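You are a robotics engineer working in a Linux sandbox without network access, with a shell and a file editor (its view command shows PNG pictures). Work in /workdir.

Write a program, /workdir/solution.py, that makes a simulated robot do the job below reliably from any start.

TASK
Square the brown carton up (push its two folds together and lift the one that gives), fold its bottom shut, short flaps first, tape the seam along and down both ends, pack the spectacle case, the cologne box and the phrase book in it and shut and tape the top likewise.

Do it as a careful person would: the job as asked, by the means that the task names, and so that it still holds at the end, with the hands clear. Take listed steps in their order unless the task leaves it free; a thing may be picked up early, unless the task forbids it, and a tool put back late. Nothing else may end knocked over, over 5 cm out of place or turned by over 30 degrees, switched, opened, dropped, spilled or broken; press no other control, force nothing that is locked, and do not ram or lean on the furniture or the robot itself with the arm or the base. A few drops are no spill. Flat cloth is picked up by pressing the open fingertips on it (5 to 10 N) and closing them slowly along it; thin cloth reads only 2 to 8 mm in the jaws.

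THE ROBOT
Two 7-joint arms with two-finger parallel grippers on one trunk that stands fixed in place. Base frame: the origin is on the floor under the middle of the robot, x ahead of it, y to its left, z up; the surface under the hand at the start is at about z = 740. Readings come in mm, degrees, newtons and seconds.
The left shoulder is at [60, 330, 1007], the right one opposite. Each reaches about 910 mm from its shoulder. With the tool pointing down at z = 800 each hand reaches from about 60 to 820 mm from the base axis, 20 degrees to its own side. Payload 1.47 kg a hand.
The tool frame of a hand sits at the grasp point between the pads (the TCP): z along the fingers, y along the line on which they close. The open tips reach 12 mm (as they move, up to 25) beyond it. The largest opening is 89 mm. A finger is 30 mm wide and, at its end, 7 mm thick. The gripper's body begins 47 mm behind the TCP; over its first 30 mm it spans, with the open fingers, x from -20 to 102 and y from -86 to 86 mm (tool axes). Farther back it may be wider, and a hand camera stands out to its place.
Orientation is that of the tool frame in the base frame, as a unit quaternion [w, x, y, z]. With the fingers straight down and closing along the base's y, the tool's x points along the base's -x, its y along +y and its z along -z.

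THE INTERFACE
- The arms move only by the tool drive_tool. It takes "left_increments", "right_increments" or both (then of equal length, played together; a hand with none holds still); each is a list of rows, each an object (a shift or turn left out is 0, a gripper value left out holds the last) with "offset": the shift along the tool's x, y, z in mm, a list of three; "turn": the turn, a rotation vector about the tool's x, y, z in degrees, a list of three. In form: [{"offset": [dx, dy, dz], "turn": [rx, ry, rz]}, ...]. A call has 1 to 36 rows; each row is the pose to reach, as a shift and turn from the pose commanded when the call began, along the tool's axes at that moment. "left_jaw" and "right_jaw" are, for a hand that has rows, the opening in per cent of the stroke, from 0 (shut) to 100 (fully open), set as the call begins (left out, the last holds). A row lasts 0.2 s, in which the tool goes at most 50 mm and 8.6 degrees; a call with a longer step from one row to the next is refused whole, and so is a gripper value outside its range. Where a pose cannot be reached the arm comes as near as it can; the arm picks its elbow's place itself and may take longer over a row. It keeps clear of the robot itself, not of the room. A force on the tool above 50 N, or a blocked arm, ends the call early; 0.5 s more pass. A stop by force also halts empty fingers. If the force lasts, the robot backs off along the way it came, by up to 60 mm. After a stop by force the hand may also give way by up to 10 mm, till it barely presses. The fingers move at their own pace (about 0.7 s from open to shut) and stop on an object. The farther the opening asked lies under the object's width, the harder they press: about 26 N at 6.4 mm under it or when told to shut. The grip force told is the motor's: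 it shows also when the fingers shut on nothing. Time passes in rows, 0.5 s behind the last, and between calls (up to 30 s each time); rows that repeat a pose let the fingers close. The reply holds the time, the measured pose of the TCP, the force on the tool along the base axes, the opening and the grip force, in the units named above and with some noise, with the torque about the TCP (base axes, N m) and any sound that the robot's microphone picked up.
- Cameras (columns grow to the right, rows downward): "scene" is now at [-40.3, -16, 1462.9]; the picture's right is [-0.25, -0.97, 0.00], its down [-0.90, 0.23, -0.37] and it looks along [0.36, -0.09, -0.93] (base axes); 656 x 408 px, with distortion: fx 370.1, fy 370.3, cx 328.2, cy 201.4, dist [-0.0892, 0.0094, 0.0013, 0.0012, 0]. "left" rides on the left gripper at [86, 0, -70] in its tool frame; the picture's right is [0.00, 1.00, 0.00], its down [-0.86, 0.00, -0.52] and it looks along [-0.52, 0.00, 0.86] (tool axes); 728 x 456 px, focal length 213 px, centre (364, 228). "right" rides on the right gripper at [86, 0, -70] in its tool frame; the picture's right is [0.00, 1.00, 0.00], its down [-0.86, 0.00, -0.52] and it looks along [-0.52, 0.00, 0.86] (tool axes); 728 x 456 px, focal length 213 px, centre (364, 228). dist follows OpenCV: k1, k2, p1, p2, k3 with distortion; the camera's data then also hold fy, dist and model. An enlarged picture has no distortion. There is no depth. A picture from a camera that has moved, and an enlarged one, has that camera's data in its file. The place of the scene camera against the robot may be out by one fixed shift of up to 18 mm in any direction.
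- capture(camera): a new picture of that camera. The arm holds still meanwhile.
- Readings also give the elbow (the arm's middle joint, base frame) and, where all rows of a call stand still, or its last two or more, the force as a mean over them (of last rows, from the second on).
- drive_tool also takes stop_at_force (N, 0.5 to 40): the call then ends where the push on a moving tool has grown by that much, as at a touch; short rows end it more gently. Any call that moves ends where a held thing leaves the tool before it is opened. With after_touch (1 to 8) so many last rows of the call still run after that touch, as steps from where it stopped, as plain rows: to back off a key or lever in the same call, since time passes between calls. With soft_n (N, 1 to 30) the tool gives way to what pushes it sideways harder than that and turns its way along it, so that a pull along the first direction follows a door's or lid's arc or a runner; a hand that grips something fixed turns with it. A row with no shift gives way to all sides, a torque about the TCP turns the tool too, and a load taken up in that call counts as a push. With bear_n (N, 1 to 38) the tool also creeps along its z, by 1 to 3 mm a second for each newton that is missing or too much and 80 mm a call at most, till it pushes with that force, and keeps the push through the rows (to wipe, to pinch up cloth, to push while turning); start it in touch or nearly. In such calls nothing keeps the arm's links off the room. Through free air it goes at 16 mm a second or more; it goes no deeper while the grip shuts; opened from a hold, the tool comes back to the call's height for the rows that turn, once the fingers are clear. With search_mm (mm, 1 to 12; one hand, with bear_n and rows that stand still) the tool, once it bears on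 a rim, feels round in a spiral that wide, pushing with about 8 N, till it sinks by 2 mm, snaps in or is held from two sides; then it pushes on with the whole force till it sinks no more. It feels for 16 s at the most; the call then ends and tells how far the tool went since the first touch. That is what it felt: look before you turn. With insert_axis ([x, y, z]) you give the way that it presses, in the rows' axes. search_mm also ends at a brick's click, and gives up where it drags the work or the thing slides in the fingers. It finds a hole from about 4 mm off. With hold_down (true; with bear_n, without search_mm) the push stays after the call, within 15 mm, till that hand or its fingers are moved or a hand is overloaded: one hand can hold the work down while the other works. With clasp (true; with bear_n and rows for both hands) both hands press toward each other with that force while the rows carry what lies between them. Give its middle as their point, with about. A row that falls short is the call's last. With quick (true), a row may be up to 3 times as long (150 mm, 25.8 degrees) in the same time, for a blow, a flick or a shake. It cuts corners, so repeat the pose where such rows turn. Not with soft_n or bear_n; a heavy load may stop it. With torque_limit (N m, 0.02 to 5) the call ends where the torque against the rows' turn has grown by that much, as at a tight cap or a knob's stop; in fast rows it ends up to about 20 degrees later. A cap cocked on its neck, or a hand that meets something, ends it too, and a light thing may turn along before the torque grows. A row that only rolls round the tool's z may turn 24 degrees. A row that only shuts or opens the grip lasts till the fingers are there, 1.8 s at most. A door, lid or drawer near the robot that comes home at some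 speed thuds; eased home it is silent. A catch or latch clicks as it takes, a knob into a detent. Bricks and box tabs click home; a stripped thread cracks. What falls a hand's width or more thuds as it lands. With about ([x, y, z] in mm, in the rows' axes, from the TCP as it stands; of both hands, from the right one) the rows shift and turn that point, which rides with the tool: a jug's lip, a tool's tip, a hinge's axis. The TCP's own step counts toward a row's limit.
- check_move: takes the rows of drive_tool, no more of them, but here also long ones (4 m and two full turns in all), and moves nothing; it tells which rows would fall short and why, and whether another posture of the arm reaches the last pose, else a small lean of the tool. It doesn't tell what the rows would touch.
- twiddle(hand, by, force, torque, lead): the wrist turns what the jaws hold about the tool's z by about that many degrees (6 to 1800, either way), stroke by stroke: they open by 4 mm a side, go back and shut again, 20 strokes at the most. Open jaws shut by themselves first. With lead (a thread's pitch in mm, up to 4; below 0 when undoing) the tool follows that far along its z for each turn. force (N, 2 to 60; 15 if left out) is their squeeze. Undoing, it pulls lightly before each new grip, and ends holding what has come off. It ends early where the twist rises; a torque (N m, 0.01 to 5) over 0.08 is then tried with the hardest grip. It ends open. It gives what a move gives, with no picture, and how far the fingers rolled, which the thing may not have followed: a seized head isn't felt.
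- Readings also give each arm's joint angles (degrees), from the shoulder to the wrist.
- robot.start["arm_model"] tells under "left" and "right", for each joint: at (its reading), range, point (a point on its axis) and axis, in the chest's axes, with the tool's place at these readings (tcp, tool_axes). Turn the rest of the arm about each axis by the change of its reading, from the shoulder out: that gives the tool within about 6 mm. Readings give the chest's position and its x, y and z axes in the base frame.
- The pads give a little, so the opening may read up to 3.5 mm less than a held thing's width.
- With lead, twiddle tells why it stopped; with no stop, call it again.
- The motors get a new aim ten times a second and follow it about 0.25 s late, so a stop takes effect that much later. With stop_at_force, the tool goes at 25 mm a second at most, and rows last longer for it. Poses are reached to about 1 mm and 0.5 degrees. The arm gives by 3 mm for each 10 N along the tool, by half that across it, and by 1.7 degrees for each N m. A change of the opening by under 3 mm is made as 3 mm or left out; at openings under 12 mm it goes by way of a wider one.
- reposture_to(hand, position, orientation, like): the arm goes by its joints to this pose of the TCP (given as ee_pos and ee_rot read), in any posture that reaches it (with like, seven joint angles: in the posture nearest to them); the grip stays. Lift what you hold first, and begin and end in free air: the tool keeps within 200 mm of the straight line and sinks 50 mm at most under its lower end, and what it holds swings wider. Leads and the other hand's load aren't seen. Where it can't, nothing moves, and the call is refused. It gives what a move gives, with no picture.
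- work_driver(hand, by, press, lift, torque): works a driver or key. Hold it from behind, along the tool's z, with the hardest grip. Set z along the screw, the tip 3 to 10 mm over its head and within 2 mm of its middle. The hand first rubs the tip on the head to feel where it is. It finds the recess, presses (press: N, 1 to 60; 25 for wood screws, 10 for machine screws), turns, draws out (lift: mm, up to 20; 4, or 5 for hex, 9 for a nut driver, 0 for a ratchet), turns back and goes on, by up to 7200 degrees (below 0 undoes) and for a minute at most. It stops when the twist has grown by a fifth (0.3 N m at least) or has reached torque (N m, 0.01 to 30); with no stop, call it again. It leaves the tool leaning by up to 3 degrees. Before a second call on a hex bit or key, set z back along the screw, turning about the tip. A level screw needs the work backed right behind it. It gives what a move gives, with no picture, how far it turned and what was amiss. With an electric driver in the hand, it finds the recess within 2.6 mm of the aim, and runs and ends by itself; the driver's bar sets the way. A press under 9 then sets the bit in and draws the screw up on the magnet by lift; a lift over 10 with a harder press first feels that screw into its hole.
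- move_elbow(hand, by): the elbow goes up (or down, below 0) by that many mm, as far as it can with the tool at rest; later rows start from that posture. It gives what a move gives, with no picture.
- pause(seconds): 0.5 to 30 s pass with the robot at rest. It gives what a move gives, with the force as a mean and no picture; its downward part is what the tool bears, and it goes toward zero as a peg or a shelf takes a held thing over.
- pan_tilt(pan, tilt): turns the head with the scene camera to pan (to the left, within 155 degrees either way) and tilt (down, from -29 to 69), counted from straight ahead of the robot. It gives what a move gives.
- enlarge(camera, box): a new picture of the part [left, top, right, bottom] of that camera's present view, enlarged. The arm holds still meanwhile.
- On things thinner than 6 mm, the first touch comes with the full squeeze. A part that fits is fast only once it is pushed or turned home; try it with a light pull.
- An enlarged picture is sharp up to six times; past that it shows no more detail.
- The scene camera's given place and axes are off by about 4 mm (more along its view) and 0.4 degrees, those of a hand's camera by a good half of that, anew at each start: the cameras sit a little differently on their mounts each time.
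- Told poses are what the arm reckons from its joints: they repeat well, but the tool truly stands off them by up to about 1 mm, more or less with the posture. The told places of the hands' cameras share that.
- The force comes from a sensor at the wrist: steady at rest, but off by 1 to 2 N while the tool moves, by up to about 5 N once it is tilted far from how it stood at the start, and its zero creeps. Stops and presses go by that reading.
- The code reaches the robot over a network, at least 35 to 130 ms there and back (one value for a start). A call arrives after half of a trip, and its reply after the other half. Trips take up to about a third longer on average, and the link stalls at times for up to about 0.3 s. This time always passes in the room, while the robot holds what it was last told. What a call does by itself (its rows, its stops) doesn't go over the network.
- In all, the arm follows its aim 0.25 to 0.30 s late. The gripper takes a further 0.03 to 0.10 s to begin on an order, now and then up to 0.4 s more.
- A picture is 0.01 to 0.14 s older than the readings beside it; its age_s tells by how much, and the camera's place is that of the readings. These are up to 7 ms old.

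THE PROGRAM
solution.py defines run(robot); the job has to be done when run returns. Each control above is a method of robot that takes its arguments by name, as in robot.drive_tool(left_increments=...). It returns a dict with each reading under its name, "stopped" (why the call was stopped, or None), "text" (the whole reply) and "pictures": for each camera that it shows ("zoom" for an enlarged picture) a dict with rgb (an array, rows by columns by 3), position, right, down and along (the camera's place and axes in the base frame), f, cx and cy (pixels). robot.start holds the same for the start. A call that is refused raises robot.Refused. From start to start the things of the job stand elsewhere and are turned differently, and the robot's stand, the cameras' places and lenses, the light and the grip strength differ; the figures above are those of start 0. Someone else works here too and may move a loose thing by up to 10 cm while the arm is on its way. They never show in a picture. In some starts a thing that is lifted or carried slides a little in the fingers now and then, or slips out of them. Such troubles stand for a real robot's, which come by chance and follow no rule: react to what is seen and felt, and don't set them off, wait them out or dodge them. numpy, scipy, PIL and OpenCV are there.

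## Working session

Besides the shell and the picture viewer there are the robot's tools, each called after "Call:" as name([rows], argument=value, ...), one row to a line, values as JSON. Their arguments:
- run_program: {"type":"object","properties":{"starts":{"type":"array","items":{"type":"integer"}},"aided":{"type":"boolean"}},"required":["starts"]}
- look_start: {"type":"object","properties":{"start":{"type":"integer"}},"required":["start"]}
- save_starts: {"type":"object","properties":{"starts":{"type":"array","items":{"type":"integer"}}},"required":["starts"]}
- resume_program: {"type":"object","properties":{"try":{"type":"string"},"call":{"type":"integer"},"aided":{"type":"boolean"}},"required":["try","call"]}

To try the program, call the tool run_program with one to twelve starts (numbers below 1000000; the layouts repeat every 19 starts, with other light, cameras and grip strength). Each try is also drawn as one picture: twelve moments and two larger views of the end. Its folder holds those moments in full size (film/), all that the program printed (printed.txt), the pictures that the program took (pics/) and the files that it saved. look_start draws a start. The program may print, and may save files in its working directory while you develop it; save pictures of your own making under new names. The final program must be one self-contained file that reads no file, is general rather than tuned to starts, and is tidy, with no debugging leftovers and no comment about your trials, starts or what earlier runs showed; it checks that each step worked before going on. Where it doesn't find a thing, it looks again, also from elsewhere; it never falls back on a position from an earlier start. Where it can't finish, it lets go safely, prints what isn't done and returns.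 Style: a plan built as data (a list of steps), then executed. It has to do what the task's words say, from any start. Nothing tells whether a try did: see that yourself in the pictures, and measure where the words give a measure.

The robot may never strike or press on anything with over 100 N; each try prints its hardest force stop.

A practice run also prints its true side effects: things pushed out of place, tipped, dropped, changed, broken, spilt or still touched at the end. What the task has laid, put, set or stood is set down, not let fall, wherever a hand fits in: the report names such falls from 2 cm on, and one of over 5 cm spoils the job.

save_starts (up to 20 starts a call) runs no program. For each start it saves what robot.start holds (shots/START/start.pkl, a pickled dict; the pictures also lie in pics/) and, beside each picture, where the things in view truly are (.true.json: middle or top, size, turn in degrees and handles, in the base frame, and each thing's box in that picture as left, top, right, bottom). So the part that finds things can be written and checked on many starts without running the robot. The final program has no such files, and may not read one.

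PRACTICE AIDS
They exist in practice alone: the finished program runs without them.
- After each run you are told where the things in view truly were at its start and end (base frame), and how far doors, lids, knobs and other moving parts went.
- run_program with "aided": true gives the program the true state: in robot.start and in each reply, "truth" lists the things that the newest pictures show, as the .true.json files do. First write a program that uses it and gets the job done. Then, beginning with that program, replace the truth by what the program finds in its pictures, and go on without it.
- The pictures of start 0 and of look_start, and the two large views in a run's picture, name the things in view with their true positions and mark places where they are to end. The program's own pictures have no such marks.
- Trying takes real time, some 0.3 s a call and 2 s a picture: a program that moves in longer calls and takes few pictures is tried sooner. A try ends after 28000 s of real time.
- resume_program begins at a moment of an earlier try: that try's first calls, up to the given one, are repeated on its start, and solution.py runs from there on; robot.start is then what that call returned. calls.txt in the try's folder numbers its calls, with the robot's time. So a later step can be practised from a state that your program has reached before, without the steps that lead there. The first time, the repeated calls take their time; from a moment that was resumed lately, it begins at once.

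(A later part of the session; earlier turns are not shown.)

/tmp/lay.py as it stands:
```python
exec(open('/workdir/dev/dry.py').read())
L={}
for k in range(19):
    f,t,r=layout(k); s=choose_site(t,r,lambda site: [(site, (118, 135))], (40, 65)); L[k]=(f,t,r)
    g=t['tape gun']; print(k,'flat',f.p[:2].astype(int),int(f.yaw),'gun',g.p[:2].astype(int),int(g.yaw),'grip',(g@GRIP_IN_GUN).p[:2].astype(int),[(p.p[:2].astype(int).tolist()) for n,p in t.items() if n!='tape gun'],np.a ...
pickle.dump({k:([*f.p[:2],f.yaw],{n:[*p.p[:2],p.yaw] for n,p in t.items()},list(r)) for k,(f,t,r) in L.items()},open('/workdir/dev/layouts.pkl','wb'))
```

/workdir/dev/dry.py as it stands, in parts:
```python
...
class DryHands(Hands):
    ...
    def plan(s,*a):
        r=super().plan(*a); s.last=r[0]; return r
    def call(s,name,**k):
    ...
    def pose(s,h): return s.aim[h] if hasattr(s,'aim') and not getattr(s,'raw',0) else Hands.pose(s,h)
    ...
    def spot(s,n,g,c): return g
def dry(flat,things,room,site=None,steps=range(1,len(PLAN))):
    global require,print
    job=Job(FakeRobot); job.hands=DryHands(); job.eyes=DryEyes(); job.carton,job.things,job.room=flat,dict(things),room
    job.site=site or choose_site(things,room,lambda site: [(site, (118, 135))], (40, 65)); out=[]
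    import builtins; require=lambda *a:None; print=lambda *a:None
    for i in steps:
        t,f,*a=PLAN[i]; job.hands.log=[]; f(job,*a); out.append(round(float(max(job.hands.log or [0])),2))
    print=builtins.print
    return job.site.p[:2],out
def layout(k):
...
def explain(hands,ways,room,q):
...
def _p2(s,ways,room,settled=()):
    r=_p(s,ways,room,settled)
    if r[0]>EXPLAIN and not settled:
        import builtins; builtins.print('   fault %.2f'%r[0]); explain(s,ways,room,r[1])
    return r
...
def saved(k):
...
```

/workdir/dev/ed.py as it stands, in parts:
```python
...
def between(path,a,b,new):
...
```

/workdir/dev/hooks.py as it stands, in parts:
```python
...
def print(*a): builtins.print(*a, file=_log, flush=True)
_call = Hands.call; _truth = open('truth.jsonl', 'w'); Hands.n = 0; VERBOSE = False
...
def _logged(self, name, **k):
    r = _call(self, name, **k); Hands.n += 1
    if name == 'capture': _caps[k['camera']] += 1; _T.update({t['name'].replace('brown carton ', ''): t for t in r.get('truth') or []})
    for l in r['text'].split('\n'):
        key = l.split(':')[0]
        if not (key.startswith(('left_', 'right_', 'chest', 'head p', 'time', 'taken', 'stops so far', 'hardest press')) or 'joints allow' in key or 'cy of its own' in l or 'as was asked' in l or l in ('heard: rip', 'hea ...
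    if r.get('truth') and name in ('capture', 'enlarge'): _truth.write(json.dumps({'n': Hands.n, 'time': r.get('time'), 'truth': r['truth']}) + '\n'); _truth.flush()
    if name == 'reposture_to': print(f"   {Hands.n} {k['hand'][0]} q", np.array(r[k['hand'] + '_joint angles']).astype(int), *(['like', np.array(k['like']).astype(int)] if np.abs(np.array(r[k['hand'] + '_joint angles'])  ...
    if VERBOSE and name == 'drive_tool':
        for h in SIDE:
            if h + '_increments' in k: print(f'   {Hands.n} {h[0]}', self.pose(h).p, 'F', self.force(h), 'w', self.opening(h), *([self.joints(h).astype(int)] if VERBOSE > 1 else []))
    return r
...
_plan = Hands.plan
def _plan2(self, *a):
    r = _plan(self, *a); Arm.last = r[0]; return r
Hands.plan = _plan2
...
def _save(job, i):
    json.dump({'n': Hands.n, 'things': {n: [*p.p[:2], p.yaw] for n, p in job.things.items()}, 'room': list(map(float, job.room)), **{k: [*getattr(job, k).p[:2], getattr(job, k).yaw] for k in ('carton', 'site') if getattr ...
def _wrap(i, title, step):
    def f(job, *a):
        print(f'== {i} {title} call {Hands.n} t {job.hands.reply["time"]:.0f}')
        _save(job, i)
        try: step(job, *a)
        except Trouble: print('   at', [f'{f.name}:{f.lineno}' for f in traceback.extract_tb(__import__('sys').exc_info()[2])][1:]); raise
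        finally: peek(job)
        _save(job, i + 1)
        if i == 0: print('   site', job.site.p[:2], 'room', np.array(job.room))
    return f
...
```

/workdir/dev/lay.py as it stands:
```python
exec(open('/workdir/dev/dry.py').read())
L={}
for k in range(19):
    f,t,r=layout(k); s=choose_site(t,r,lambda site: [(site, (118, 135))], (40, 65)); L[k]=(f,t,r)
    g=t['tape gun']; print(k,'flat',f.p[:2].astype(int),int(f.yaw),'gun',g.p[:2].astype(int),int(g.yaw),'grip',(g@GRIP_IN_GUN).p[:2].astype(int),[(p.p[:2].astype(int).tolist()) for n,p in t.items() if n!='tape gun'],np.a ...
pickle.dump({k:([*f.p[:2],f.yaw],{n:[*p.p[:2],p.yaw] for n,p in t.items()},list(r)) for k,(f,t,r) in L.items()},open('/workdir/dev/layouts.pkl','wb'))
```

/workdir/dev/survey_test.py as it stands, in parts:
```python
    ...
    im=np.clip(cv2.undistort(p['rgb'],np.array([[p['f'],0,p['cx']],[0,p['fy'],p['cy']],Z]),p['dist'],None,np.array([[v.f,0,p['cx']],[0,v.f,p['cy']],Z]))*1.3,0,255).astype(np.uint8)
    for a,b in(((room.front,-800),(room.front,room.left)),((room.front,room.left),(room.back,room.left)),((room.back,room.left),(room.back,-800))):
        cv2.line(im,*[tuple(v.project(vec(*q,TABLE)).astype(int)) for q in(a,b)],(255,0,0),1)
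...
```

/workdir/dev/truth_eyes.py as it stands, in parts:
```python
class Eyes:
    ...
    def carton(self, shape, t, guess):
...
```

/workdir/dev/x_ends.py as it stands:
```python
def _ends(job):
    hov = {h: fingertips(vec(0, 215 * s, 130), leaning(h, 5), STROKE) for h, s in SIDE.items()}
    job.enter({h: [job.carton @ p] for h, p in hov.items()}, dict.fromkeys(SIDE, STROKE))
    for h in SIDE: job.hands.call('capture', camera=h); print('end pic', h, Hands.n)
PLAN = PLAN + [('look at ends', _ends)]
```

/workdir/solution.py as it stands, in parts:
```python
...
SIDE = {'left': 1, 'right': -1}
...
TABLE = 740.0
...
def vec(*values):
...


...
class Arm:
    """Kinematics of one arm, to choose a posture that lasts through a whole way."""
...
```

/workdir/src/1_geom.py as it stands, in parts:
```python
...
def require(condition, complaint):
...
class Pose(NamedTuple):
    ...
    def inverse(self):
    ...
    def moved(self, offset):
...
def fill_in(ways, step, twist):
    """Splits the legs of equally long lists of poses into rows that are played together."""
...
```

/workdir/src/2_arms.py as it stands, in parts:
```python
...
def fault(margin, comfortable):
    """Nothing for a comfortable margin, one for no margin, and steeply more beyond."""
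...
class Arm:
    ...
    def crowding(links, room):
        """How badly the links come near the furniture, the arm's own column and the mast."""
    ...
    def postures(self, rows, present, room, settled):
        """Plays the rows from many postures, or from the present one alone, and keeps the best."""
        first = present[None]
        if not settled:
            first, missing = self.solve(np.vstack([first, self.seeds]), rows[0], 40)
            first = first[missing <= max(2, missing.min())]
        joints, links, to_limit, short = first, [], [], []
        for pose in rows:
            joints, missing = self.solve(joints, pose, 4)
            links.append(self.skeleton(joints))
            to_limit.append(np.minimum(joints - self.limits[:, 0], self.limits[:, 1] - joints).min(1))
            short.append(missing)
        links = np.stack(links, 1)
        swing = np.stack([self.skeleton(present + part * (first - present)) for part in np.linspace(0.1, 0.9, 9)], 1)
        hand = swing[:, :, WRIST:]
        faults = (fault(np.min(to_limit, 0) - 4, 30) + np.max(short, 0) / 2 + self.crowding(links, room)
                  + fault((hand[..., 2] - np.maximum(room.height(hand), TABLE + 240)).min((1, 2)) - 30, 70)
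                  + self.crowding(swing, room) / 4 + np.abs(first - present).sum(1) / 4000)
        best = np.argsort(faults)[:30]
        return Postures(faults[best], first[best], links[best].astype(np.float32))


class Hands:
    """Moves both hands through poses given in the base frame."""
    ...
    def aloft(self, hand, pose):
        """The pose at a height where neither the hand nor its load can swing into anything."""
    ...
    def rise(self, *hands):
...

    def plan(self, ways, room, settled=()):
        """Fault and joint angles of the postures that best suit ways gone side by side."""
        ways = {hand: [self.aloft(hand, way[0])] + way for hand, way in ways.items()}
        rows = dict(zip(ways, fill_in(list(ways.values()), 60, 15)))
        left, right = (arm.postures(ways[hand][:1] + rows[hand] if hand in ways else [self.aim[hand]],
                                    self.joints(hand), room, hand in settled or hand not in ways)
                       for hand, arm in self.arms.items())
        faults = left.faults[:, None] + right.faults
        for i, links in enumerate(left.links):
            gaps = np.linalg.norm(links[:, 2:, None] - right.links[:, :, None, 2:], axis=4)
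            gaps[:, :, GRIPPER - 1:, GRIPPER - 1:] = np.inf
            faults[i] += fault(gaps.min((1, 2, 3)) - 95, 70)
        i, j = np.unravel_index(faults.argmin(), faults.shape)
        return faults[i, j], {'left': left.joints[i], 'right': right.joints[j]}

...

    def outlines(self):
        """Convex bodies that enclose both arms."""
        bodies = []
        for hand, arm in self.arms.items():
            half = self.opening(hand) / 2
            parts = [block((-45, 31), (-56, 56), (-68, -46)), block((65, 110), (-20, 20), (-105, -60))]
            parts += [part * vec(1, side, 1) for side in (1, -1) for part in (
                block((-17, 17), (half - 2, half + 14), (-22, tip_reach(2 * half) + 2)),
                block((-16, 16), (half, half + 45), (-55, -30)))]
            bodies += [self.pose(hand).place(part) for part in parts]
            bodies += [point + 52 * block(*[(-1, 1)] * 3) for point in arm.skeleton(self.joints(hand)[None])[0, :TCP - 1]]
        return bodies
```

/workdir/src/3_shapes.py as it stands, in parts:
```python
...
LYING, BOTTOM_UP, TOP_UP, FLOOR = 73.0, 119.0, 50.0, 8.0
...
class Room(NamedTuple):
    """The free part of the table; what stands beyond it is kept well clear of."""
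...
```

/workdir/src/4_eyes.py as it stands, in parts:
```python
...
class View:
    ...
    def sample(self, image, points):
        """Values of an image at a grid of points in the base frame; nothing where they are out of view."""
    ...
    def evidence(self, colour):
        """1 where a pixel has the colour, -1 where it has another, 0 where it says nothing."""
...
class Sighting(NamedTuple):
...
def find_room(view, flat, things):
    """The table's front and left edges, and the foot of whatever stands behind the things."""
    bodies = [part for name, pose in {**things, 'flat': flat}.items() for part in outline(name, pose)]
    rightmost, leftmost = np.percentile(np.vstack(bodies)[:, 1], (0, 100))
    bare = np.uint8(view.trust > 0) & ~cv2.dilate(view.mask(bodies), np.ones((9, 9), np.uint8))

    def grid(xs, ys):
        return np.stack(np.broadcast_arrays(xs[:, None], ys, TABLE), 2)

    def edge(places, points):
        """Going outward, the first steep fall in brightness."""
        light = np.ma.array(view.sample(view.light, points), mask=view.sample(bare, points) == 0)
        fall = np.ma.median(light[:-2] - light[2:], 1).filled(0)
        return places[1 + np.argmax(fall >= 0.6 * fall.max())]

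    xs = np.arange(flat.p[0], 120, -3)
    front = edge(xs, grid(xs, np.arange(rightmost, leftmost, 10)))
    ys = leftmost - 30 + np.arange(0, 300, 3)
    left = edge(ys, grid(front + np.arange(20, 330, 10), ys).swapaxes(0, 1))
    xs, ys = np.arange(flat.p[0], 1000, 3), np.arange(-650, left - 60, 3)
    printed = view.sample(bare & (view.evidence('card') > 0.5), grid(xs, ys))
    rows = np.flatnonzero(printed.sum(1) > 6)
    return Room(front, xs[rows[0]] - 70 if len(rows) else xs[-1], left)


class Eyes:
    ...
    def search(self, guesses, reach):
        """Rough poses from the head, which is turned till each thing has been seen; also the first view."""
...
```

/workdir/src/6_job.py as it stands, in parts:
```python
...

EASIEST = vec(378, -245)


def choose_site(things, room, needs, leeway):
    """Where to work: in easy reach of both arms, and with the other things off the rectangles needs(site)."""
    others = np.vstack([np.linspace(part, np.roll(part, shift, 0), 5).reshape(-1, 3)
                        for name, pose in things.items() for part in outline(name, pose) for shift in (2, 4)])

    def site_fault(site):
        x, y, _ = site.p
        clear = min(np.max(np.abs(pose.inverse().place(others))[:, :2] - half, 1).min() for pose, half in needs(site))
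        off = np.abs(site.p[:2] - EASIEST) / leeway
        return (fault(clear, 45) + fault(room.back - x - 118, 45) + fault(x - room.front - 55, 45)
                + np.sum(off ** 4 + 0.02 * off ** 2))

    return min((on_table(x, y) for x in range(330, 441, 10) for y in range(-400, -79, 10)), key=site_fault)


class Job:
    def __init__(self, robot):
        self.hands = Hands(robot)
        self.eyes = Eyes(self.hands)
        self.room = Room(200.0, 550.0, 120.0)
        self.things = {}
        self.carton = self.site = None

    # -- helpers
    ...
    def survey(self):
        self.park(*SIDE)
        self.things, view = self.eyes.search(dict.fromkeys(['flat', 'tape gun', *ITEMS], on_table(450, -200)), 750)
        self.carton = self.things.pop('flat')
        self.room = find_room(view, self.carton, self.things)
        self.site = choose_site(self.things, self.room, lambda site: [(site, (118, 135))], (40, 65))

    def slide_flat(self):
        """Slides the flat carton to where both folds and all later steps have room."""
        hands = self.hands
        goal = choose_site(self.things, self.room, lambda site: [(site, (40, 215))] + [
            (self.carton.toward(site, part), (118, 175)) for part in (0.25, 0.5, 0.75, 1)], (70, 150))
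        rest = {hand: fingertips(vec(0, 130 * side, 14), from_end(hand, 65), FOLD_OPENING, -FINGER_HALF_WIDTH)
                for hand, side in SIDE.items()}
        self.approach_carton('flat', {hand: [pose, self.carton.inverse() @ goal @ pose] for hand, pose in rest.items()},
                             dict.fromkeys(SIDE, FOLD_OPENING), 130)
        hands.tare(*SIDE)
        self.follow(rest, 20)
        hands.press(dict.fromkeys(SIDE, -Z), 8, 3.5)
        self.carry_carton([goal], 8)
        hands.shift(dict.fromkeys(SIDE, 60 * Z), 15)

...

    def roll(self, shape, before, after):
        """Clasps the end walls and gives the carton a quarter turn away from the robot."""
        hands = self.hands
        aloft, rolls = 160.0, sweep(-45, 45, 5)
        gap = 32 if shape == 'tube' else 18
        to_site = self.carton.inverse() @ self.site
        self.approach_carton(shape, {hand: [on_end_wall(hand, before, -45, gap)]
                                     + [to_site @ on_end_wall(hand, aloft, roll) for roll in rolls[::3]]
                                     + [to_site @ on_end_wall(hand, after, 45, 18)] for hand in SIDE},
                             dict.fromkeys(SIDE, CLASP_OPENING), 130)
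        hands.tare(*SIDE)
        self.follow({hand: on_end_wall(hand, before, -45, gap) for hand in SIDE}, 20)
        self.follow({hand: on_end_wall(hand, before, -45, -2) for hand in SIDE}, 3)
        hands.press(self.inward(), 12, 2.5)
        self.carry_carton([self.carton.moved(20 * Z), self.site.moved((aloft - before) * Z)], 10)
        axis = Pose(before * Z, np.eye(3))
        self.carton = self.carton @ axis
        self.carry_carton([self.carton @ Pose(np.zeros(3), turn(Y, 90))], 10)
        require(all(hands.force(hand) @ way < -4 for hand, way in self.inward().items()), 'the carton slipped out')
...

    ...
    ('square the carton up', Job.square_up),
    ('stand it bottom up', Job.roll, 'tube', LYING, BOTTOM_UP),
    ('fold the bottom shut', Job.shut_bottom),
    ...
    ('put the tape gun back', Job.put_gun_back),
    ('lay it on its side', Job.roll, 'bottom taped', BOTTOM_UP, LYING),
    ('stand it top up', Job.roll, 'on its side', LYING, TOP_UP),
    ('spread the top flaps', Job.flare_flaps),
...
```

```bash
cd /workdir && dev/do <<'E'
sub(E,"xs, ys = np.arange(flat.p[0], 1000, 3), np.arange(-650","xs, ys = np.arange(flat.p[0] + 190, 1000, 3), np.arange(-650")
between(A,"        swing = np.stack(","        best = np.argsort","""        faults = (fault(np.min(to_limit, 0) - 4, 30) + np.max(short, 0) / 2 + self.crowding(links, room)
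                  + np.abs(first - present).sum(1) / 2000)
""")
between(A,"    def plan(self","    def outlines",'''    def plan(self, ways, room, settled):
        """Each arm's postures for ways gone side by side, and the faults of all their pairs."""
        ways = {hand: [self.aloft(hand, way[0])] + way for hand, way in ways.items()}
        rows = dict(zip(ways, fill_in(list(ways.values()), 60, 15)))
        left, right = (arm.postures(ways[hand][:1] + rows[hand] if hand in ways else [self.aim[hand]],
                                    self.joints(hand), room, hand in settled or hand not in ways)
                       for hand, arm in self.arms.items())
        faults = left.faults[:, None] + right.faults
        for i, links in enumerate(left.links):
            gaps = np.linalg.norm(links[:, 2:, None] - right.links[:, :, None, 2:], axis=4)
            gaps[:, :, GRIPPER - 1:, GRIPPER - 1:] = np.inf
            faults[i] += fault(gaps.min((1, 2, 3)) - 95, 70)
        return {'left': (left.joints, faults.min(1)), 'right': (right.joints, faults.min(0))}

    def reposture(self, hand, pose, joints):
        """Tells whether the arm could go to the pose."""
        x, y, z, w = Rotation.from_matrix(pose.R).as_quat().tolist()
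        try:
            reply = self.call('reposture_to', hand=hand, position=pose.p.tolist(), orientation=[w, x, y, z],
                              like=joints.tolist())
        except Trouble:
            return False
        self.aim[hand] = self.pose(hand) if reply['stopped'] else pose
        require(not reply['stopped'], reply['stopped'])
        return True

    def begin(self, ways, room):
        """Brings hands high over the first poses of their ways, in postures that last all along."""
        self.rise(*SIDE)
        settled = []
        for hand, way in ways.items():
            joints, faults = self.plan(ways, room, settled)[hand]
            settled.append(hand)
            best, arrived = faults.min(), False
            for _ in range(4):
                choice = joints[faults.argmin()]
                if self.reposture(hand, self.aloft(hand, way[0]), choice):
                    arrived = True
                    if self.plan(ways, room, settled)[hand][1][0] < best + 0.7:
                        break
                faults[np.abs(joints - choice).max(1) < 12] += 0.5
            require(arrived, f'the {hand} arm cannot get there')

''')
sub(J,"    def roll(self, shape, before, after):","    def roll(self, shape, before, after, easiest):")
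sub(J,"        to_site = self.carton.inverse() @ self.site\n","        site = choose_site(self.things, self.room, lambda site: [(site, (118, 135))], easiest, (40, 65))\n        to_site = self.carton.inverse() @ site\n")
sub(J,"self.site.moved((aloft - before) * Z)","site.moved((aloft - before) * Z)")
sub(J,"        self.carton = self.site\n","        self.carton = site\n")
sub(J,"        self.site = choose_site(self.things, self.room, lambda site: [(site, (118, 135))], (40, 65))\n","")
sub(J,"self.carton = self.site = None","self.carton = None")
sub(J,"EASIEST = vec(378, -245)\n","# Where both arms work on the carton at ease; for packing it stands nearer to the left arm.\nWORKPLACE, PACKING_PLACE = vec(378, -250), vec(378, -210)\n")
sub(J,"def choose_site(things, room, needs, leeway):","def choose_site(things, room, needs, easiest, leeway):")
sub(J,"- EASIEST)","- easiest)")
sub(J,"for part in (0.25, 0.5, 0.75, 1)], (70, 150))","for part in (0.25, 0.5, 0.75, 1)], WORKPLACE, (70, 150))")
sub(J,"LYING, BOTTOM_UP),","LYING, BOTTOM_UP, WORKPLACE),")
sub(J,"BOTTOM_UP, LYING),","BOTTOM_UP, LYING, WORKPLACE),")
sub(J,"LYING, TOP_UP),","LYING, TOP_UP, PACKING_PLACE),")
D='/workdir/dev/dry.py'; H='/workdir/dev/hooks.py'
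sub(D,"r=super().plan(*a); s.last=r[0]; return r","r=super().plan(*a); s.last=r['left'][1].min(); return r")
sub(D,"job.site=site or choose_site(things,room,lambda site: [(site, (118, 135))], (40, 65)); ","")
sub(D,"return job.site.p[:2],out","return job.carton.p[:2],out")
sub(D,"def dry(flat,things,room,site=None,","def dry(flat,things,room,")
sub(D,"if r[0]>EXPLAIN and not settled:","if r['left'][1].min()>EXPLAIN and not settled:")
sub(D,"builtins.print('   fault %.2f'%r[0]); explain(s,ways,room,r[1])","builtins.print('   fault %.2f'%r['left'][1].min()); explain(s,ways,room,{h:j[f.argmin()] for h,(j,f) in r.items()})")
sub(H,"r = _plan(self, *a); Arm.last = r[0]; return r","r = _plan(self, *a); f = r['left'][1].min(); Arm.last = f\n    if len(a[2]) == len(a[0]) and f > 1: print(f'   settled fault {f:.2f}')\n    return r")
sub(H,"('carton', 'site')","('carton',)",0)
sub(H,"print('   site', job.site.p[:2], 'room', np.array(job.room))","print('   room', np.array(job.room))")
sub(H,"    r = _call(self, name, **k); Hands.n += 1\n","    Hands.n += 1\n    try: r = _call(self, name, **k)\n    except Trouble as t: print(f'   {Hands.n} REFUSED', str(t)[:200]); raise\n")
E
sed -i 's/; s=choose_site(t,r,lambda site: \[(site, (118, 135))\], (40, 65))//; s/,.site.,s.p\[:2\]//' dev/lay.py; python3 dev/lay.py | sed 's/.*\]\]//' | tr '\n' ' '
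cat > /tmp/t.py <<'E'
exec(open('/workdir/dev/dry.py').read())
EXPLAIN=1.5
for k in map(int,sys.argv[1:]):
    f,t,r=saved(k); print(k,*dry(f,t,r),flush=True)
E
python3 /tmp/t.py 0 1 2 3 4 5 6 7 8 9 > /tmp/a.txt & python3 /tmp/t.py 10 11 12 13 14 15 16 17 18 > /tmp/b.txt; wait; cat /tmp/a.txt /tmp/b.txt
```

```text
 [204 663 226]  [216 705 340]  [269 734 127]  [268 691 282]  [206 683 123]  [211 664 228]  [311 782 190]  [206 656 170]  [207 609 228]  [316 778 240]  [249 678 269]  [313 715 178]  [250 751 278]  [262 709 261]  [253 712 187]  [318 738 233]  [205 661 233]  [320 764 275]  [208 514 223] 0 [ 380. -210.] [0.23, 0.27, 0.56, 0.28, 0.8, 0.35, 0.63, 0.36, 0.81, 0.11, 0.11, 0.11, 0.16, 0.53, 0.68, 0.39, 0.64, 0.25]
   fault 2.73
     l [ 96 -70 -40 152 -73  44 -14] n17 lim 15 j5@6 short 0.0@10 room 50@6 col 79@4 mast 217 swing 163 0.0
     r [  57 -100  -41  155  -37   61  -67] n17 lim 3 j4@5 short 0.0@3 room 50@6 col -1@6 mast 359 swing 123 0.0
     pair 373@12 L12 R16
1 [ 380. -200.] [0.18, 0.27, 2.73, 0.31, 0.73, 0.41, 0.69, 0.53, 0.84, 0.11, 0.13, 0.05, 0.16, 0.51, 0.73, 0.35, 0.69, 0.25]
2 [ 380. -250.] [0.23, 0.27, 0.52, 0.29, 0.68, 0.47, 0.6, 0.36, 0.57, 0.12, 0.09, 0.07, 0.15, 0.33, 0.61, 0.39, 0.61, 0.26]
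3 [ 380. -210.] [0.22, 0.3, 1.11, 0.3, 0.66, 0.35, 0.61, 0.32, 0.81, 0.11, 0.11, 0.07, 0.15, 0.52, 0.61, 0.4, 0.62, 0.25]
4 [ 380. -260.] [0.26, 0.28, 0.5, 0.3, 0.69, 0.41, 0.62, 0.27, 0.6, 0.13, 0.11, 0.07, 0.15, 0.33, 0.57, 0.39, 0.62, 0.26]
5 [ 380. -210.] [0.21, 0.29, 0.58, 0.32, 0.66, 0.35, 0.62, 0.32, 0.81, 0.11, 0.09, 0.06, 0.12, 0.53, 0.61, 0.4, 0.62, 0.25]
6 [ 390. -210.] [0.25, 0.3, 0.6, 0.32, 0.66, 0.48, 0.64, 0.32, 0.75, 0.12, 0.09, 0.06, 0.16, 0.33, 0.6, 0.45, 0.64, 0.25]
7 [ 380. -220.] [0.25, 0.26, 0.51, 0.31, 0.76, 0.35, 0.6, 0.35, 0.75, 0.12, 0.1, 0.11, 0.09, 0.49, 0.68, 0.32, 0.61, 0.14]
   fault 1.66
     l [ 97 -67 -42 150 -74  42 -13] n17 lim 16 j5@6 short 0.0@10 room 50@6 col 94@4 mast 211 swing 163 0.0
     r [ 57 -99 -42 153 -37  61 -69] n17 lim 6 j4@5 short 0.0@3 room 50@6 col 15@6 mast 376 swing 122 0.0
     pair 373@11 L12 R16
8 [ 380. -210.] [0.19, 0.27, 1.66, 0.31, 0.69, 0.44, 0.64, 0.31, 0.81, 0.11, 0.12, 0.09, 0.15, 0.34, 0.63, 0.42, 0.64, 0.25]
9 [ 400. -210.] [0.21, 0.26, 0.67, 0.33, 0.65, 0.36, 0.62, 0.32, 0.7, 0.12, 0.09, 0.06, 0.15, 0.33, 0.62, 0.39, 0.62, 0.25]
10 [ 380. -210.] [0.22, 0.28, 0.68, 0.32, 0.65, 0.45, 0.62, 0.37, 0.81, 0.11, 0.09, 0.08, 0.17, 0.52, 0.66, 0.39, 0.61, 0.25]
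11 [ 390. -210.] [0.24, 0.32, 0.57, 0.32, 0.65, 0.45, 0.6, 0.31, 0.75, 0.12, 0.09, 0.03, 0.23, 0.51, 0.61, 0.38, 0.61, 0.25]
   fault 2.51
     l [103 -71 -40 150 -78  49  -7] n17 lim 16 j5@6 short 0.0@10 room 50@6 col 78@4 mast 203 swing 164 0.0
     r [  50 -100  -40  155  -30   63  -74] n17 lim 4 j4@5 short 0.0@3 room 50@6 col 2@6 mast 350 swing 125 0.0
     pair 373@12 L12 R16
12 [ 380. -210.] [0.21, 0.33, 2.51, 0.31, 0.65, 0.44, 0.61, 0.43, 0.82, 0.11, 0.12, 0.05, 0.14, 0.53, 0.57, 0.4, 0.62, 0.25]
13 [ 380. -210.] [0.23, 0.28, 0.86, 0.32, 0.78, 0.58, 0.67, 0.4, 0.8, 0.11, 0.09, 0.06, 0.14, 0.52, 0.71, 0.38, 0.66, 0.25]
14 [ 380. -220.] [0.23, 0.31, 0.58, 0.32, 0.78, 0.35, 0.62, 0.34, 0.75, 0.12, 0.09, 0.06, 0.13, 0.49, 0.72, 0.33, 0.63, 0.14]
15 [ 400. -230.] [0.28, 0.27, 0.47, 0.31, 0.65, 0.38, 0.66, 0.35, 0.63, 0.12, 0.11, 0.07, 0.13, 0.37, 0.61, 0.37, 0.61, 0.14]
16 [ 380. -210.] [0.22, 0.28, 1.36, 0.3, 0.66, 0.47, 0.64, 0.35, 0.81, 0.11, 0.11, 0.08, 0.15, 0.33, 0.61, 0.46, 0.62, 0.25]
17 [ 400. -210.] [0.21, 0.31, 0.62, 0.33, 0.64, 0.37, 0.65, 0.34, 0.7, 0.12, 0.11, 0.09, 0.15, 0.52, 0.86, 0.31, 0.62, 0.14]
   fault 70.54
     l [   0   80  154   62 -121  149  -82] n26 lim 0 j2@8 short 44.6@22 room -97@8 col 430@8 mast 279 swing 141 0.0
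18 [ 370. -210.] [0.18, 0.28, 0.73, 0.32, 0.76, 0.35, 0.61, 0.41, 0.9, 0.11, 0.11, 0.11, 70.54, 0.45, 0.59, 0.4, 0.62, 0.25]
```

```bash
cd /workdir && dev/do <<'E'
sub(J,"# Where both arms work on the carton at ease; for packing it stands nearer to the left arm.\nWORKPLACE, PACKING_PLACE = vec(378, -250), vec(378, -210)\n","# Where both arms work on the carton at ease.\nSQUARING_PLACE, WORKPLACE, PACKING_PLACE = vec(418, -260), vec(378, -250), vec(378, -210)\n")
sub(J,"WORKPLACE, (70, 150))","SQUARING_PLACE, (60, 150))")
sub(J,"range(330, 441, 10)","range(330, 461, 10)")
sub(J,"Room(200.0, 550.0, 120.0)","Room(200.0, 120.0, 550.0, 120.0)")
between(S,"class Room",None,'''class Room(NamedTuple):
    """The table's edges, and the foot and left end of what leans behind the things; a shelf may stand at the left."""
    front: float
    left: float
    back: float
    back_left: float

    def height(self, points):
        x, y = points[..., 0], points[..., 1]
        behind = np.clip(1.7 * (x - self.back) * (y < self.back_left), 60, 275)
        return TABLE + np.where((x > self.front + 330) & (y > self.left - 35), 340, behind)
''')
between(E,"    xs, ys = np.arange(flat.p[0] + 190","class Eyes",'''    beyond = grid(np.arange(flat.p[0] + 190, 1000, 3), np.arange(-650, left - 30, 3))
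    printed = cv2.erode(view.sample(bare & (view.evidence('card') > 0.5), beyond), np.ones((3, 3), np.uint8))
    if not printed.any():
        return Room(front, left, flat.p[0] + 120, left)
    return Room(front, left, beyond[printed > 0][:, 0].min() - 70, beyond[printed > 0][:, 1].max() + 90)


''')
E
python3 - <<'E'
import re
p='/workdir/dev/survey_test.py'; s=open(p).read()
s=s.replace("((room.front,room.left),(room.back,room.left)),((room.back,room.left),(room.back,-800))","((room.front,room.left),(room.back,room.left)),((room.back,room.back_left),(room.back,-800)),((room.back,room.back_left),(room.back+100,room.back_left))")
open(p,'w').write(s)
E
python3 dev/lay.py | sed 's/.*\]\]//' | tr '\n' ' '; python3 dev/survey_test.py runs/043* | sed 's/.*| phra//'; python3 /tmp/t.py 1 8 12 > /tmp/a.txt & python3 /tmp/t.py 2 16 18 > /tmp/b.txt; wait; cat /tmp/a.txt /tmp/b.txt
```

```text
 [204 226 666  61]  [216 340 702 196]  [269 127 734 -89]  [268 282 694 178]  [ 206  123  683 -107]  [211 228 667 202]  [ 311  190  782 -107]  [206 170 659  82]  [207 228 612   1]  [316 240 778  25]  [249 269 678 205]  [313 178 715  52]  [250 278 751 130]  [262 261 703 -23]  [253 187 715 -38]  [318 233 738  70]  [205 233 646 196]  [320 275 743 112]  [208 223 517  46]  [12  5] 0 0.02 [210 330 663 199] 664 1.4 s
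 [-10   6] -1 0.02 [242 131 695 -20] 682 1.6 s
 [-2  0] 1 0.02 [250 275 679 178] 651 1.6 s
 [-8 -2] 1 0.02 [ 299  173  761 -119] None 1.6 s
 [11 -5] -1 0.06 [307 169 703  40] None 1.5 s
 [0 7] 1 0.02 [245 283 665  10] 668 1.3 s
1 [ 380. -200.] [0.17, 0.27, 1.29, 0.3, 0.73, 0.43, 0.69, 0.53, 0.84, 0.11, 0.13, 0.05, 0.16, 0.51, 0.73, 0.35, 0.69, 0.25]
8 [ 380. -210.] [0.19, 0.27, 0.85, 0.31, 0.69, 0.35, 0.64, 0.32, 0.81, 0.11, 0.12, 0.09, 0.15, 0.34, 0.63, 0.42, 0.64, 0.25]
12 [ 380. -210.] [0.2, 0.27, 0.85, 0.3, 0.64, 0.36, 0.61, 0.43, 0.82, 0.11, 0.12, 0.05, 0.14, 0.53, 0.57, 0.4, 0.62, 0.25]
2 [ 380. -250.] [0.23, 0.26, 0.52, 0.31, 0.68, 0.47, 0.6, 0.36, 0.57, 0.12, 0.09, 0.07, 0.15, 0.33, 0.61, 0.39, 0.61, 0.26]
16 [ 380. -210.] [0.21, 0.28, 0.76, 0.32, 0.66, 0.48, 0.64, 0.35, 0.81, 0.11, 0.11, 0.08, 0.15, 0.33, 0.61, 0.46, 0.62, 0.25]
18 [ 370. -210.] [0.18, 0.26, 0.58, 0.32, 0.76, 0.35, 0.61, 0.41, 0.9, 0.11, 0.11, 0.11, 0.13, 0.53, 0.59, 0.39, 0.62, 0.25]
```

View /tmp/s.png

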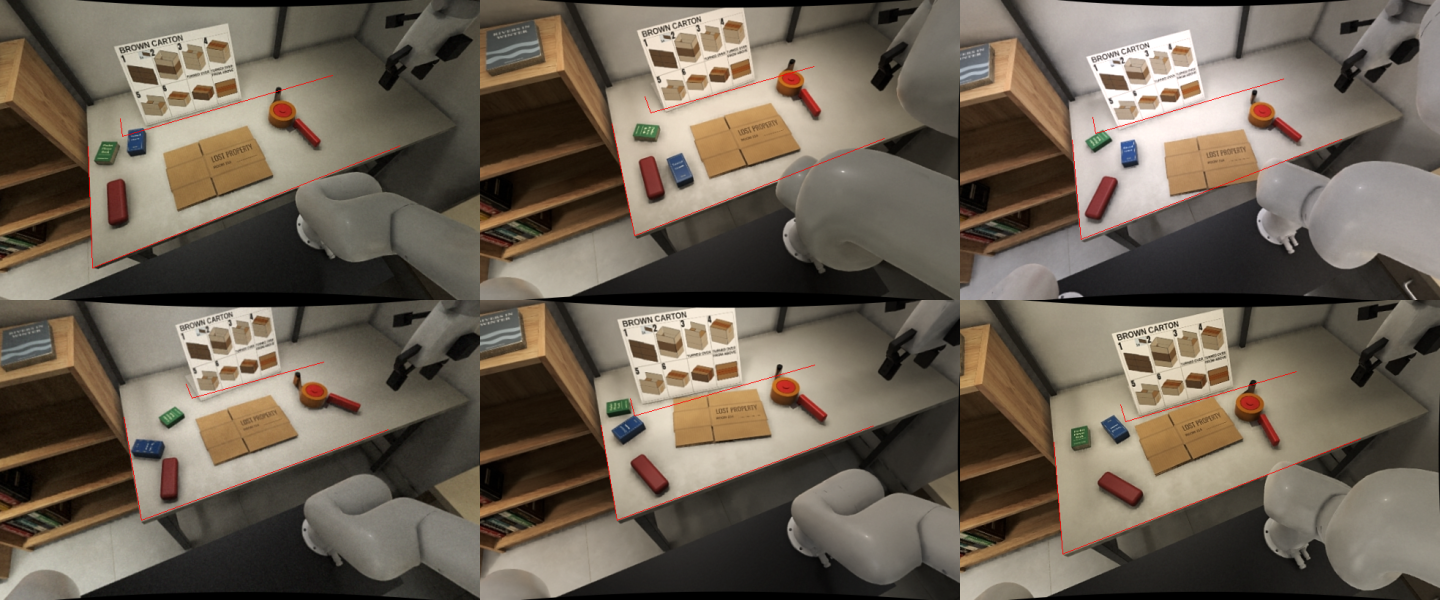

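```bash
cd /workdir && cat > dev/m <<'E'
#!/usr/bin/env python3
"""m FIRST [LAST] : short summary of runs (only the unusual lines)"""
import sys,glob,re
a=int(sys.argv[1]); b=int(sys.argv[2]) if len(sys.argv)>2 else 9999
for d in sorted(glob.glob('/workdir/runs/*'),key=lambda d:(int(d.split('/')[-1].split('_')[0]),d)):
    n=int(d.split('/')[-1].split('_')[0])
    if not a<=n<=b: continue
    try: L=open(d+'/log.txt').read().split('\n')
    except FileNotFoundError: print(d,'no log'); continue
    print('#####',d.split('/')[-1]); step=''
    for l in L:
        s=l.strip()
        if l.startswith('=='): step=l.split()[1]; continue
        m=re.search(r' fault (-?[\d.]+)$',l)
        if m:
            if float(m[1])>1.3: print(f' [{step}]',s[:120])
        elif s.startswith('see '):
            mis=float(re.search(r'misfit ([\d.]+)',s)[1]); mv=int(re.search(r'moved (\d+)',s)[1]); e=re.search(r'err \[(.*)\] (\S+)',s)
            big=e and (max(abs(float(v)) for v in e[1].split())>(25 if '[s]' in s else 6) or abs(float(e[2]))>(6 if '[s]' in s else 3))
            if mis>.2 or big or (mv>35 and step!='0'): print(f' [{step}]',s[:140])
        elif s.startswith('peek'):
            if "'cut'" in l: print(f' [{step}]',s[:40])
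        elif 'held thing left' in l and 'left hand' in l or 'heard: rip' in l or s.startswith(('width','sunk','Not done','room','end pic','span','seated')): pass
        elif s: print(f' [{step}]',s[:170])
    print('  last:',[l for l in L if 'peek' in l][-1].strip()[:100] if any('peek' in l for l in L) else '', '| step',step)
E
dev/build extra=dev/x_ends.py
```

```text
(no output)
```

Call:
run_program(starts=[20,22,24,30], aided=true)

```text
start 20: the program ran to its end; ended at 773 s after 400 calls; force stops 0; side effects: none; picture: runs/044_start20/film.png
truly, at the start (base frame, mm): brown carton middle [390.0, -40.0, 742.0], turned -90.0 degrees; spectacle case middle [370.0, 235.0, 757.0], turned -2.0 degrees; brown carton inside top [348.0, -40.0, 813.0], turned -90.0 degrees; cologne box middle [584.0, 142.0, 758.0], turned -100.0 degrees; phrase book middle [579.0, 252.0, 753.0], turned -113.0 degrees; grey paperback book middle [730.0, 470.0, 1055.0], turned -84.0 degrees; front half of the grey paperback book middle [730.0, 470.0, 1064.0], turned to -0.0 degrees (shut 0.0, open 180.0); cover of the grey paperback book middle [730.0, 470.0, 1069.0], turned to -0.0 degrees (shut 0.0, open 180.0); brown carton back top flap middle [474.0, -180.0, 751.0], turned to 0.0 degrees (shut 90.0, open 0.0); brown carton back wall middle [390.0, -180.0, 751.0], turned to 178.0 degrees (shut 90.0, open 0.0); brown carton back bottom flap middle [306.0, -180.0, 751.0], turned to 0.0 degrees (shut 90.0, open 0.0); brown carton front top flap middle [474.0, -40.0, 742.0], turned to 0.0 degrees (shut 90.0, open 0.0); brown carton left top flap middle [470.0, -5.0, 748.0], turned to 0.0 degrees (shut 90.0, open 0.0); brown carton left wall middle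 [390.0, -5.0, 748.0], turned to 2.0 degrees (shut 90.0, open 0.0); brown carton front bottom flap middle [306.0, -40.0, 742.0], turned to 0.0 degrees (shut 90.0, open 0.0); brown carton left bottom flap middle [310.0, -5.0, 748.0], turned to 0.0 degrees (shut 90.0, open 0.0)
truly, at the end (base frame, mm): brown carton middle [464.0, -199.0, 790.0], turned -88.0 degrees; brown carton right wall middle [395.0, -311.0, 790.0], turned to 87.3 degrees (shut 90.0, open 0.0); brown carton left wall middle [389.0, -97.0, 790.0], turned to 87.3 degrees (shut 90.0, open 0.0); red tape gun middle [468.0, -460.0, 769.0], turned 16.0 degrees; brown carton right top flap middle [393.0, -276.0, 834.0], turned to 90.0 degrees (shut 90.0, open 0.0); brown carton left top flap middle [392.0, -133.0, 834.0], turned to 90.0 degrees (shut 90.0, open 0.0); brown carton back top flap middle [356.0, -208.0, 838.0], turned to 90.3 degrees (shut 90.0, open 0.0); brown carton front top flap middle [428.0, -200.0, 838.0], turned to 90.3 degrees (shut 90.0, open 0.0); brown carton back wall middle [321.0, -209.0, 790.0], turned to 92.7 degrees (shut 90.0, open 0.0); carton leaflet middle [759.0, -110.0, 873.0], turned -90.0 degrees
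truly, parts that move: front half of the grey paperback book turns from 0 (shut) to 180 (open) degrees: -0 at the start, -0 to -0 on the way, -0 at the end; cover of the grey paperback book turns from 0 (shut) to 180 (open) degrees: -0 at the start, -0 to -0 on the way, -0 at the end; brown carton back top flap turns from 90 (shut) to 0 (open) degrees: 0 at the start, -86.1 to 90.3 on the way, 90.3 at the end; brown carton back wall turns from 90 (shut) to 0 (open) degrees: 178 at the start, 53.1 to 178 on the way, 92.7 at the end; brown carton back bottom flap turns from 90 (shut) to 0 (open) degrees: 0 at the start, -1 to 90.5 on the way, 90.1 at the end; brown carton front top flap turns from 90 (shut) to 0 (open) degrees: 0 at the start, -87.1 to 90.3 on the way, 90.3 at the end; brown carton left top flap turns from 90 (shut) to 0 (open) degrees: 0 at the start, 0 to 102.7 on the way, 90 at the end; brown carton left wall turns from 90 (shut) to 0 (open) degrees: 2 at the start, 2 to 126.9 on the way, 87.3 at the end

start 22: the program ran to its end; ended at 227 s after 111 calls; force stops 0; side effects: lost gun is still touched; picture: runs/044_start22/film.png
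truly, at the start (base frame, mm): brown carton middle [379.0, -158.0, 742.0], turned -102.0 degrees; spectacle case middle [364.0, 185.0, 757.0], turned -34.0 degrees; brown carton inside top [337.0, -150.0, 813.0], turned -102.0 degrees; cologne box middle [506.0, 60.0, 758.0], turned -98.0 degrees; phrase book middle [618.0, 166.0, 753.0], turned 23.0 degrees; brown carton back top flap middle [433.0, -312.0, 751.0], turned to 0.0 degrees (shut 90.0, open 0.0); carton leaflet middle [765.0, -123.0, 873.0], turned -85.0 degrees; brown carton front top flap middle [461.0, -175.0, 742.0], turned to 0.0 degrees (shut 90.0, open 0.0); brown carton left top flap middle [464.0, -140.0, 748.0], turned to 0.0 degrees (shut 90.0, open 0.0); brown carton back wall middle [351.0, -295.0, 751.0], turned to 178.0 degrees (shut 90.0, open 0.0); red tape gun middle [445.0, -539.0, 769.0], turned 15.0 degrees; brown carton left wall middle [386.0, -124.0, 748.0], turned to 2.0 degrees (shut 90.0, open 0.0); brown carton back bottom flap middle [269.0, -279.0, 751.0], turned to 0.0 degrees (shut 90.0, open 0.0); brown carton front bottom flap middle [296.0, -142.0, 742.0], turned to 0.0 degrees (shut 90.0, open 0.0); brown carton left bottom flap middle [307.0, -108.0, 748.0], turned to 0.0 degrees (shut 90.0, open 0.0); grey paperback book middle [780.0, 420.0, 1055.0], turned -84.0 degrees
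truly, at the end (base frame, mm): brown carton middle [311.0, -243.0, 859.0], turned -92.0 degrees; spectacle case middle [364.0, 185.0, 757.0], turned -34.0 degrees; brown carton inside top [382.0, -246.0, 901.0], turned -92.0 degrees; cologne box middle [506.0, 60.0, 758.0], turned -98.0 degrees; phrase book middle [618.0, 166.0, 753.0], turned 23.0 degrees; red tape gun middle [447.0, -540.0, 1204.0], turned 15.0 degrees; brown carton front bottom flap middle [339.0, -244.0, 929.0], turned to 52.8 degrees (shut 90.0, open 0.0); brown carton back bottom flap middle [425.0, -254.0, 928.0], turned to 53.3 degrees (shut 90.0, open 0.0); brown carton left bottom flap middle [383.0, -177.0, 899.0], turned to 96.3 degrees (shut 90.0, open 0.0); brown carton right bottom flap middle [381.0, -320.0, 899.0], turned to 96.8 degrees (shut 90.0, open 0.0); brown carton left wall middle [387.0, -142.0, 859.0], turned to 87.2 degrees (shut 90.0, open 0.0); brown carton right wall middle [378.0, -356.0, 859.0], turned to 87.2 degrees (shut 90.0, open 0.0); brown carton back wall middle [454.0, -255.0, 859.0], turned to 92.8 degrees (shut 90.0, open 0.0); brown carton front top flap middle [310.0, -243.0, 775.0], turned to -0.6 degrees (shut 90.0, open 0.0); brown carton left top flap middle [387.0, -142.0, 779.0], turned to 0.0 degrees (shut 90.0, open 0.0); brown carton right top flap middle [378.0, -356.0, 779.0], turned to 0.0 degrees (shut 90.0, open 0.0)
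truly, parts that move: brown carton back top flap turns from 90 (shut) to 0 (open) degrees: 0 at the start, 0 to 3.3 on the way, 2 at the end; brown carton front top flap turns from 90 (shut) to 0 (open) degrees: 0 at the start, -1.4 to 0.4 on the way, -0.6 at the end; brown carton left top flap turns from 90 (shut) to 0 (open) degrees: 0 at the start, 0 to 0 on the way, 0 at the end; brown carton back wall turns from 90 (shut) to 0 (open) degrees: 178 at the start, 53 to 178 on the way, 92.8 at the end; brown carton left wall turns from 90 (shut) to 0 (open) degrees: 2 at the start, 2 to 127 on the way, 87.2 at the end; brown carton back bottom flap turns from 90 (shut) to 0 (open) degrees: 0 at the start, 0 to 90.5 on the way, 53.3 at the end; brown carton front bottom flap turns from 90 (shut) to 0 (open) degrees: 0 at the start, 0 to 89.7 on the way, 52.8 at the end; brown carton left bottom flap turns from 90 (shut) to 0 (open) degrees: 0 at the start, 0 to 162.8 on the way, 96.3 at the end

start 24: the program ran to its end; ended at 232 s after 116 calls; force stops 0; side effects: lost gun is still touched; picture: runs/044_start24/film.png
truly, at the start (base frame, mm): brown carton middle [478.0, -163.0, 742.0], turned -102.0 degrees; spectacle case middle [456.0, 157.0, 757.0], turned 7.0 degrees; brown carton inside top [436.0, -154.0, 813.0], turned -102.0 degrees; cologne box middle [421.0, 33.0, 758.0], turned 18.0 degrees; phrase book middle [576.0, 36.0, 753.0], turned -139.0 degrees; brown carton back bottom flap middle [366.0, -282.0, 751.0], turned to 0.0 degrees (shut 90.0, open 0.0); brown carton back wall middle [448.0, -300.0, 751.0], turned to 178.0 degrees (shut 90.0, open 0.0); brown carton front bottom flap middle [396.0, -145.0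, 742.0], turned to 0.0 degrees (shut 90.0, open 0.0); brown carton left bottom flap middle [407.0, -112.0, 748.0], turned to 0.0 degrees (shut 90.0, open 0.0); brown carton left wall middle [485.0, -129.0, 748.0], turned to 2.0 degrees (shut 90.0, open 0.0); brown carton back top flap middle [530.0, -318.0, 751.0], turned to 0.0 degrees (shut 90.0, open 0.0); brown carton front top flap middle [560.0, -181.0, 742.0], turned to 0.0 degrees (shut 90.0, open 0.0); brown carton left top flap middle [563.0, -146.0, 748.0], turned to 0.0 degrees (shut 90.0, open 0.0); grey paperback book middle [730.0, 370.0, 1055.0], turned -84.0 degrees; front half of the grey paperback book middle [730.0, 370.0, 1064.0], turned to -0.0 degrees (shut 0.0, open 180.0); cover of the grey paperback book middle [730.0, 370.0, 1069.0], turned to -0.0 degrees (shut 0.0, open 180.0)
truly, at the end (base frame, mm): brown carton middle [303.0, -243.0, 859.0], turned -94.0 degrees; spectacle case middle [456.0, 157.0, 757.0], turned 7.0 degrees; brown carton inside top [375.0, -248.0, 901.0], turned -94.0 degrees; cologne box middle [421.0, 33.0, 758.0], turned 18.0 degrees; phrase book middle [576.0, 36.0, 753.0], turned -139.0 degrees; red tape gun middle [397.0, -562.0, 1206.0], turned 12.0 degrees; brown carton front bottom flap middle [332.0, -245.0, 928.0], turned to 53.3 degrees (shut 90.0, open 0.0); brown carton back bottom flap middle [417.0, -257.0, 928.0], turned to 53.3 degrees (shut 90.0, open 0.0); brown carton left bottom flap middle [378.0, -180.0, 900.0], turned to 95.6 degrees (shut 90.0, open 0.0); brown carton right bottom flap middle [371.0, -322.0, 899.0], turned to 96.4 degrees (shut 90.0, open 0.0); brown carton left wall middle [382.0, -144.0, 859.0], turned to 87.2 degrees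 (shut 90.0, open 0.0); brown carton back wall middle [446.0, -259.0, 859.0], turned to 92.8 degrees (shut 90.0, open 0.0); brown carton right wall middle [367.0, -358.0, 859.0], turned to 87.2 degrees (shut 90.0, open 0.0); brown carton front top flap middle [304.0, -243.0, 775.0], turned to 1.6 degrees (shut 90.0, open 0.0); brown carton left top flap middle [382.0, -144.0, 779.0], turned to 0.0 degrees (shut 90.0, open 0.0); brown carton right top flap middle [367.0, -358.0, 779.0], turned to 0.0 degrees (shut 90.0, open 0.0)
truly, parts that move: brown carton back bottom flap turns from 90 (shut) to 0 (open) degrees: 0 at the start, 0 to 90.5 on the way, 53.3 at the end; brown carton back wall turns from 90 (shut) to 0 (open) degrees: 178 at the start, 52.7 to 178 on the way, 92.8 at the end; brown carton front bottom flap turns from 90 (shut) to 0 (open) degrees: 0 at the start, 0 to 90.5 on the way, 53.3 at the end; brown carton left bottom flap turns from 90 (shut) to 0 (open) degrees: 0 at the start, 0 to 162.7 on the way, 95.6 at the end; brown carton left wall turns from 90 (shut) to 0 (open) degrees: 2 at the start, 2 to 127.3 on the way, 87.2 at the end; brown carton back top flap turns from 90 (shut) to 0 (open) degrees: 0 at the start, -0.4 to 0.4 on the way, -0.1 at the end; brown carton front top flap turns from 90 (shut) to 0 (open) degrees: 0 at the start, 0 to 1.9 on the way, 1.6 at the end; brown carton left top flap turns from 90 (shut) to 0 (open) degrees: 0 at the start, 0 to 0 on the way, 0 at the end

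start 30: the program ran to its end; ended at 237 s after 121 calls; force stops 0; side effects: lost gun is still touched; picture: runs/044_start30/film.png
truly, at the start (base frame, mm): spectacle case middle [409.0, 49.0, 757.0], turned 21.0 degrees; brown carton inside top [535.0, -175.0, 813.0], turned -104.0 degrees; cologne box middle [612.0, 78.0, 758.0], turned 24.0 degrees; phrase book middle [738.0, 97.0, 753.0], turned -7.0 degrees; brown carton back bottom flap middle [462.0, -301.0, 751.0], turned to 0.0 degrees (shut 90.0, open 0.0); brown carton front bottom flap middle [495.0, -165.0, 742.0], turned to 0.0 degrees (shut 90.0, open 0.0); brown carton back wall middle [543.0, -321.0, 751.0], turned to 178.0 degrees (shut 90.0, open 0.0); brown carton left bottom flap middle [507.0, -132.0, 748.0], turned to 0.0 degrees (shut 90.0, open 0.0); brown carton left wall middle [584.0, -151.0, 748.0], turned to 2.0 degrees (shut 90.0, open 0.0); brown carton back top flap middle [625.0, -341.0, 751.0], turned to 0.0 degrees (shut 90.0, open 0.0); brown carton front top flap middle [658.0, -205.0, 742.0], turned to 0.0 degrees (shut 90.0, open 0.0); brown carton left top flap middle [662.0, -170.0, 748.0], turned to 0.0 degrees (shut 90.0, open 0.0); red tape gun middle [531.0, -552.0, 769.0], turned 12.0 degrees
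truly, at the end (base frame, mm): brown carton middle [321.0, -236.0, 859.0], turned -97.0 degrees; spectacle case middle [409.0, 49.0, 757.0], turned 21.0 degrees; brown carton inside top [392.0, -245.0, 901.0], turned -97.0 degrees; cologne box middle [612.0, 78.0, 758.0], turned 24.0 degrees; phrase book middle [738.0, 97.0, 753.0], turned -7.0 degrees; red tape gun middle [530.0, -549.0, 1205.0], turned 12.0 degrees; brown carton front bottom flap middle [349.0, -240.0, 929.0], turned to 52.6 degrees (shut 90.0, open 0.0); brown carton back bottom flap middle [434.0, -257.0, 928.0], turned to 53.4 degrees (shut 90.0, open 0.0); brown carton left bottom flap middle [399.0, -177.0, 895.0], turned to 102.8 degrees (shut 90.0, open 0.0); brown carton right bottom flap middle [385.0, -320.0, 895.0], turned to 103.2 degrees (shut 90.0, open 0.0); brown carton left wall middle [405.0, -142.0, 859.0], turned to 87.2 degrees (shut 90.0, open 0.0); brown carton right wall middle [379.0, -354.0, 859.0], turned to 87.2 degrees (shut 90.0, open 0.0); brown carton back wall middle [463.0, -260.0, 859.0], turned to 92.8 degrees (shut 90.0, open 0.0); brown carton front top flap middle [321.0, -236.0, 775.0], turned to 0.0 degrees (shut 90.0, open 0.0); brown carton left top flap middle [405.0, -142.0, 779.0], turned to 0.0 degrees (shut 90.0, open 0.0); brown carton right top flap middle [379.0, -354.0, 779.0], turned to 0.0 degrees (shut 90.0, open 0.0)
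truly, parts that move: brown carton back bottom flap turns from 90 (shut) to 0 (open) degrees: 0 at the start, 0 to 90.7 on the way, 53.4 at the end; brown carton front bottom flap turns from 90 (shut) to 0 (open) degrees: 0 at the start, 0 to 89.3 on the way, 52.6 at the end; brown carton back wall turns from 90 (shut) to 0 (open) degrees: 178 at the start, 52.1 to 178 on the way, 92.8 at the end; brown carton left bottom flap turns from 90 (shut) to 0 (open) degrees: 0 at the start, 0 to 162.7 on the way, 102.8 at the end; brown carton left wall turns from 90 (shut) to 0 (open) degrees: 2 at the start, 2 to 127.9 on the way, 87.2 at the end; brown carton back top flap turns from 90 (shut) to 0 (open) degrees: 0 at the start, 0 to 1.6 on the way, 1.2 at the end; brown carton front top flap turns from 90 (shut) to 0 (open) degrees: 0 at the start, -0.5 to 0.3 on the way, 0 at the end; brown carton left top flap turns from 90 (shut) to 0 (open) degrees: 0 at the start, 0 to 0 on the way, 0 at the end
```

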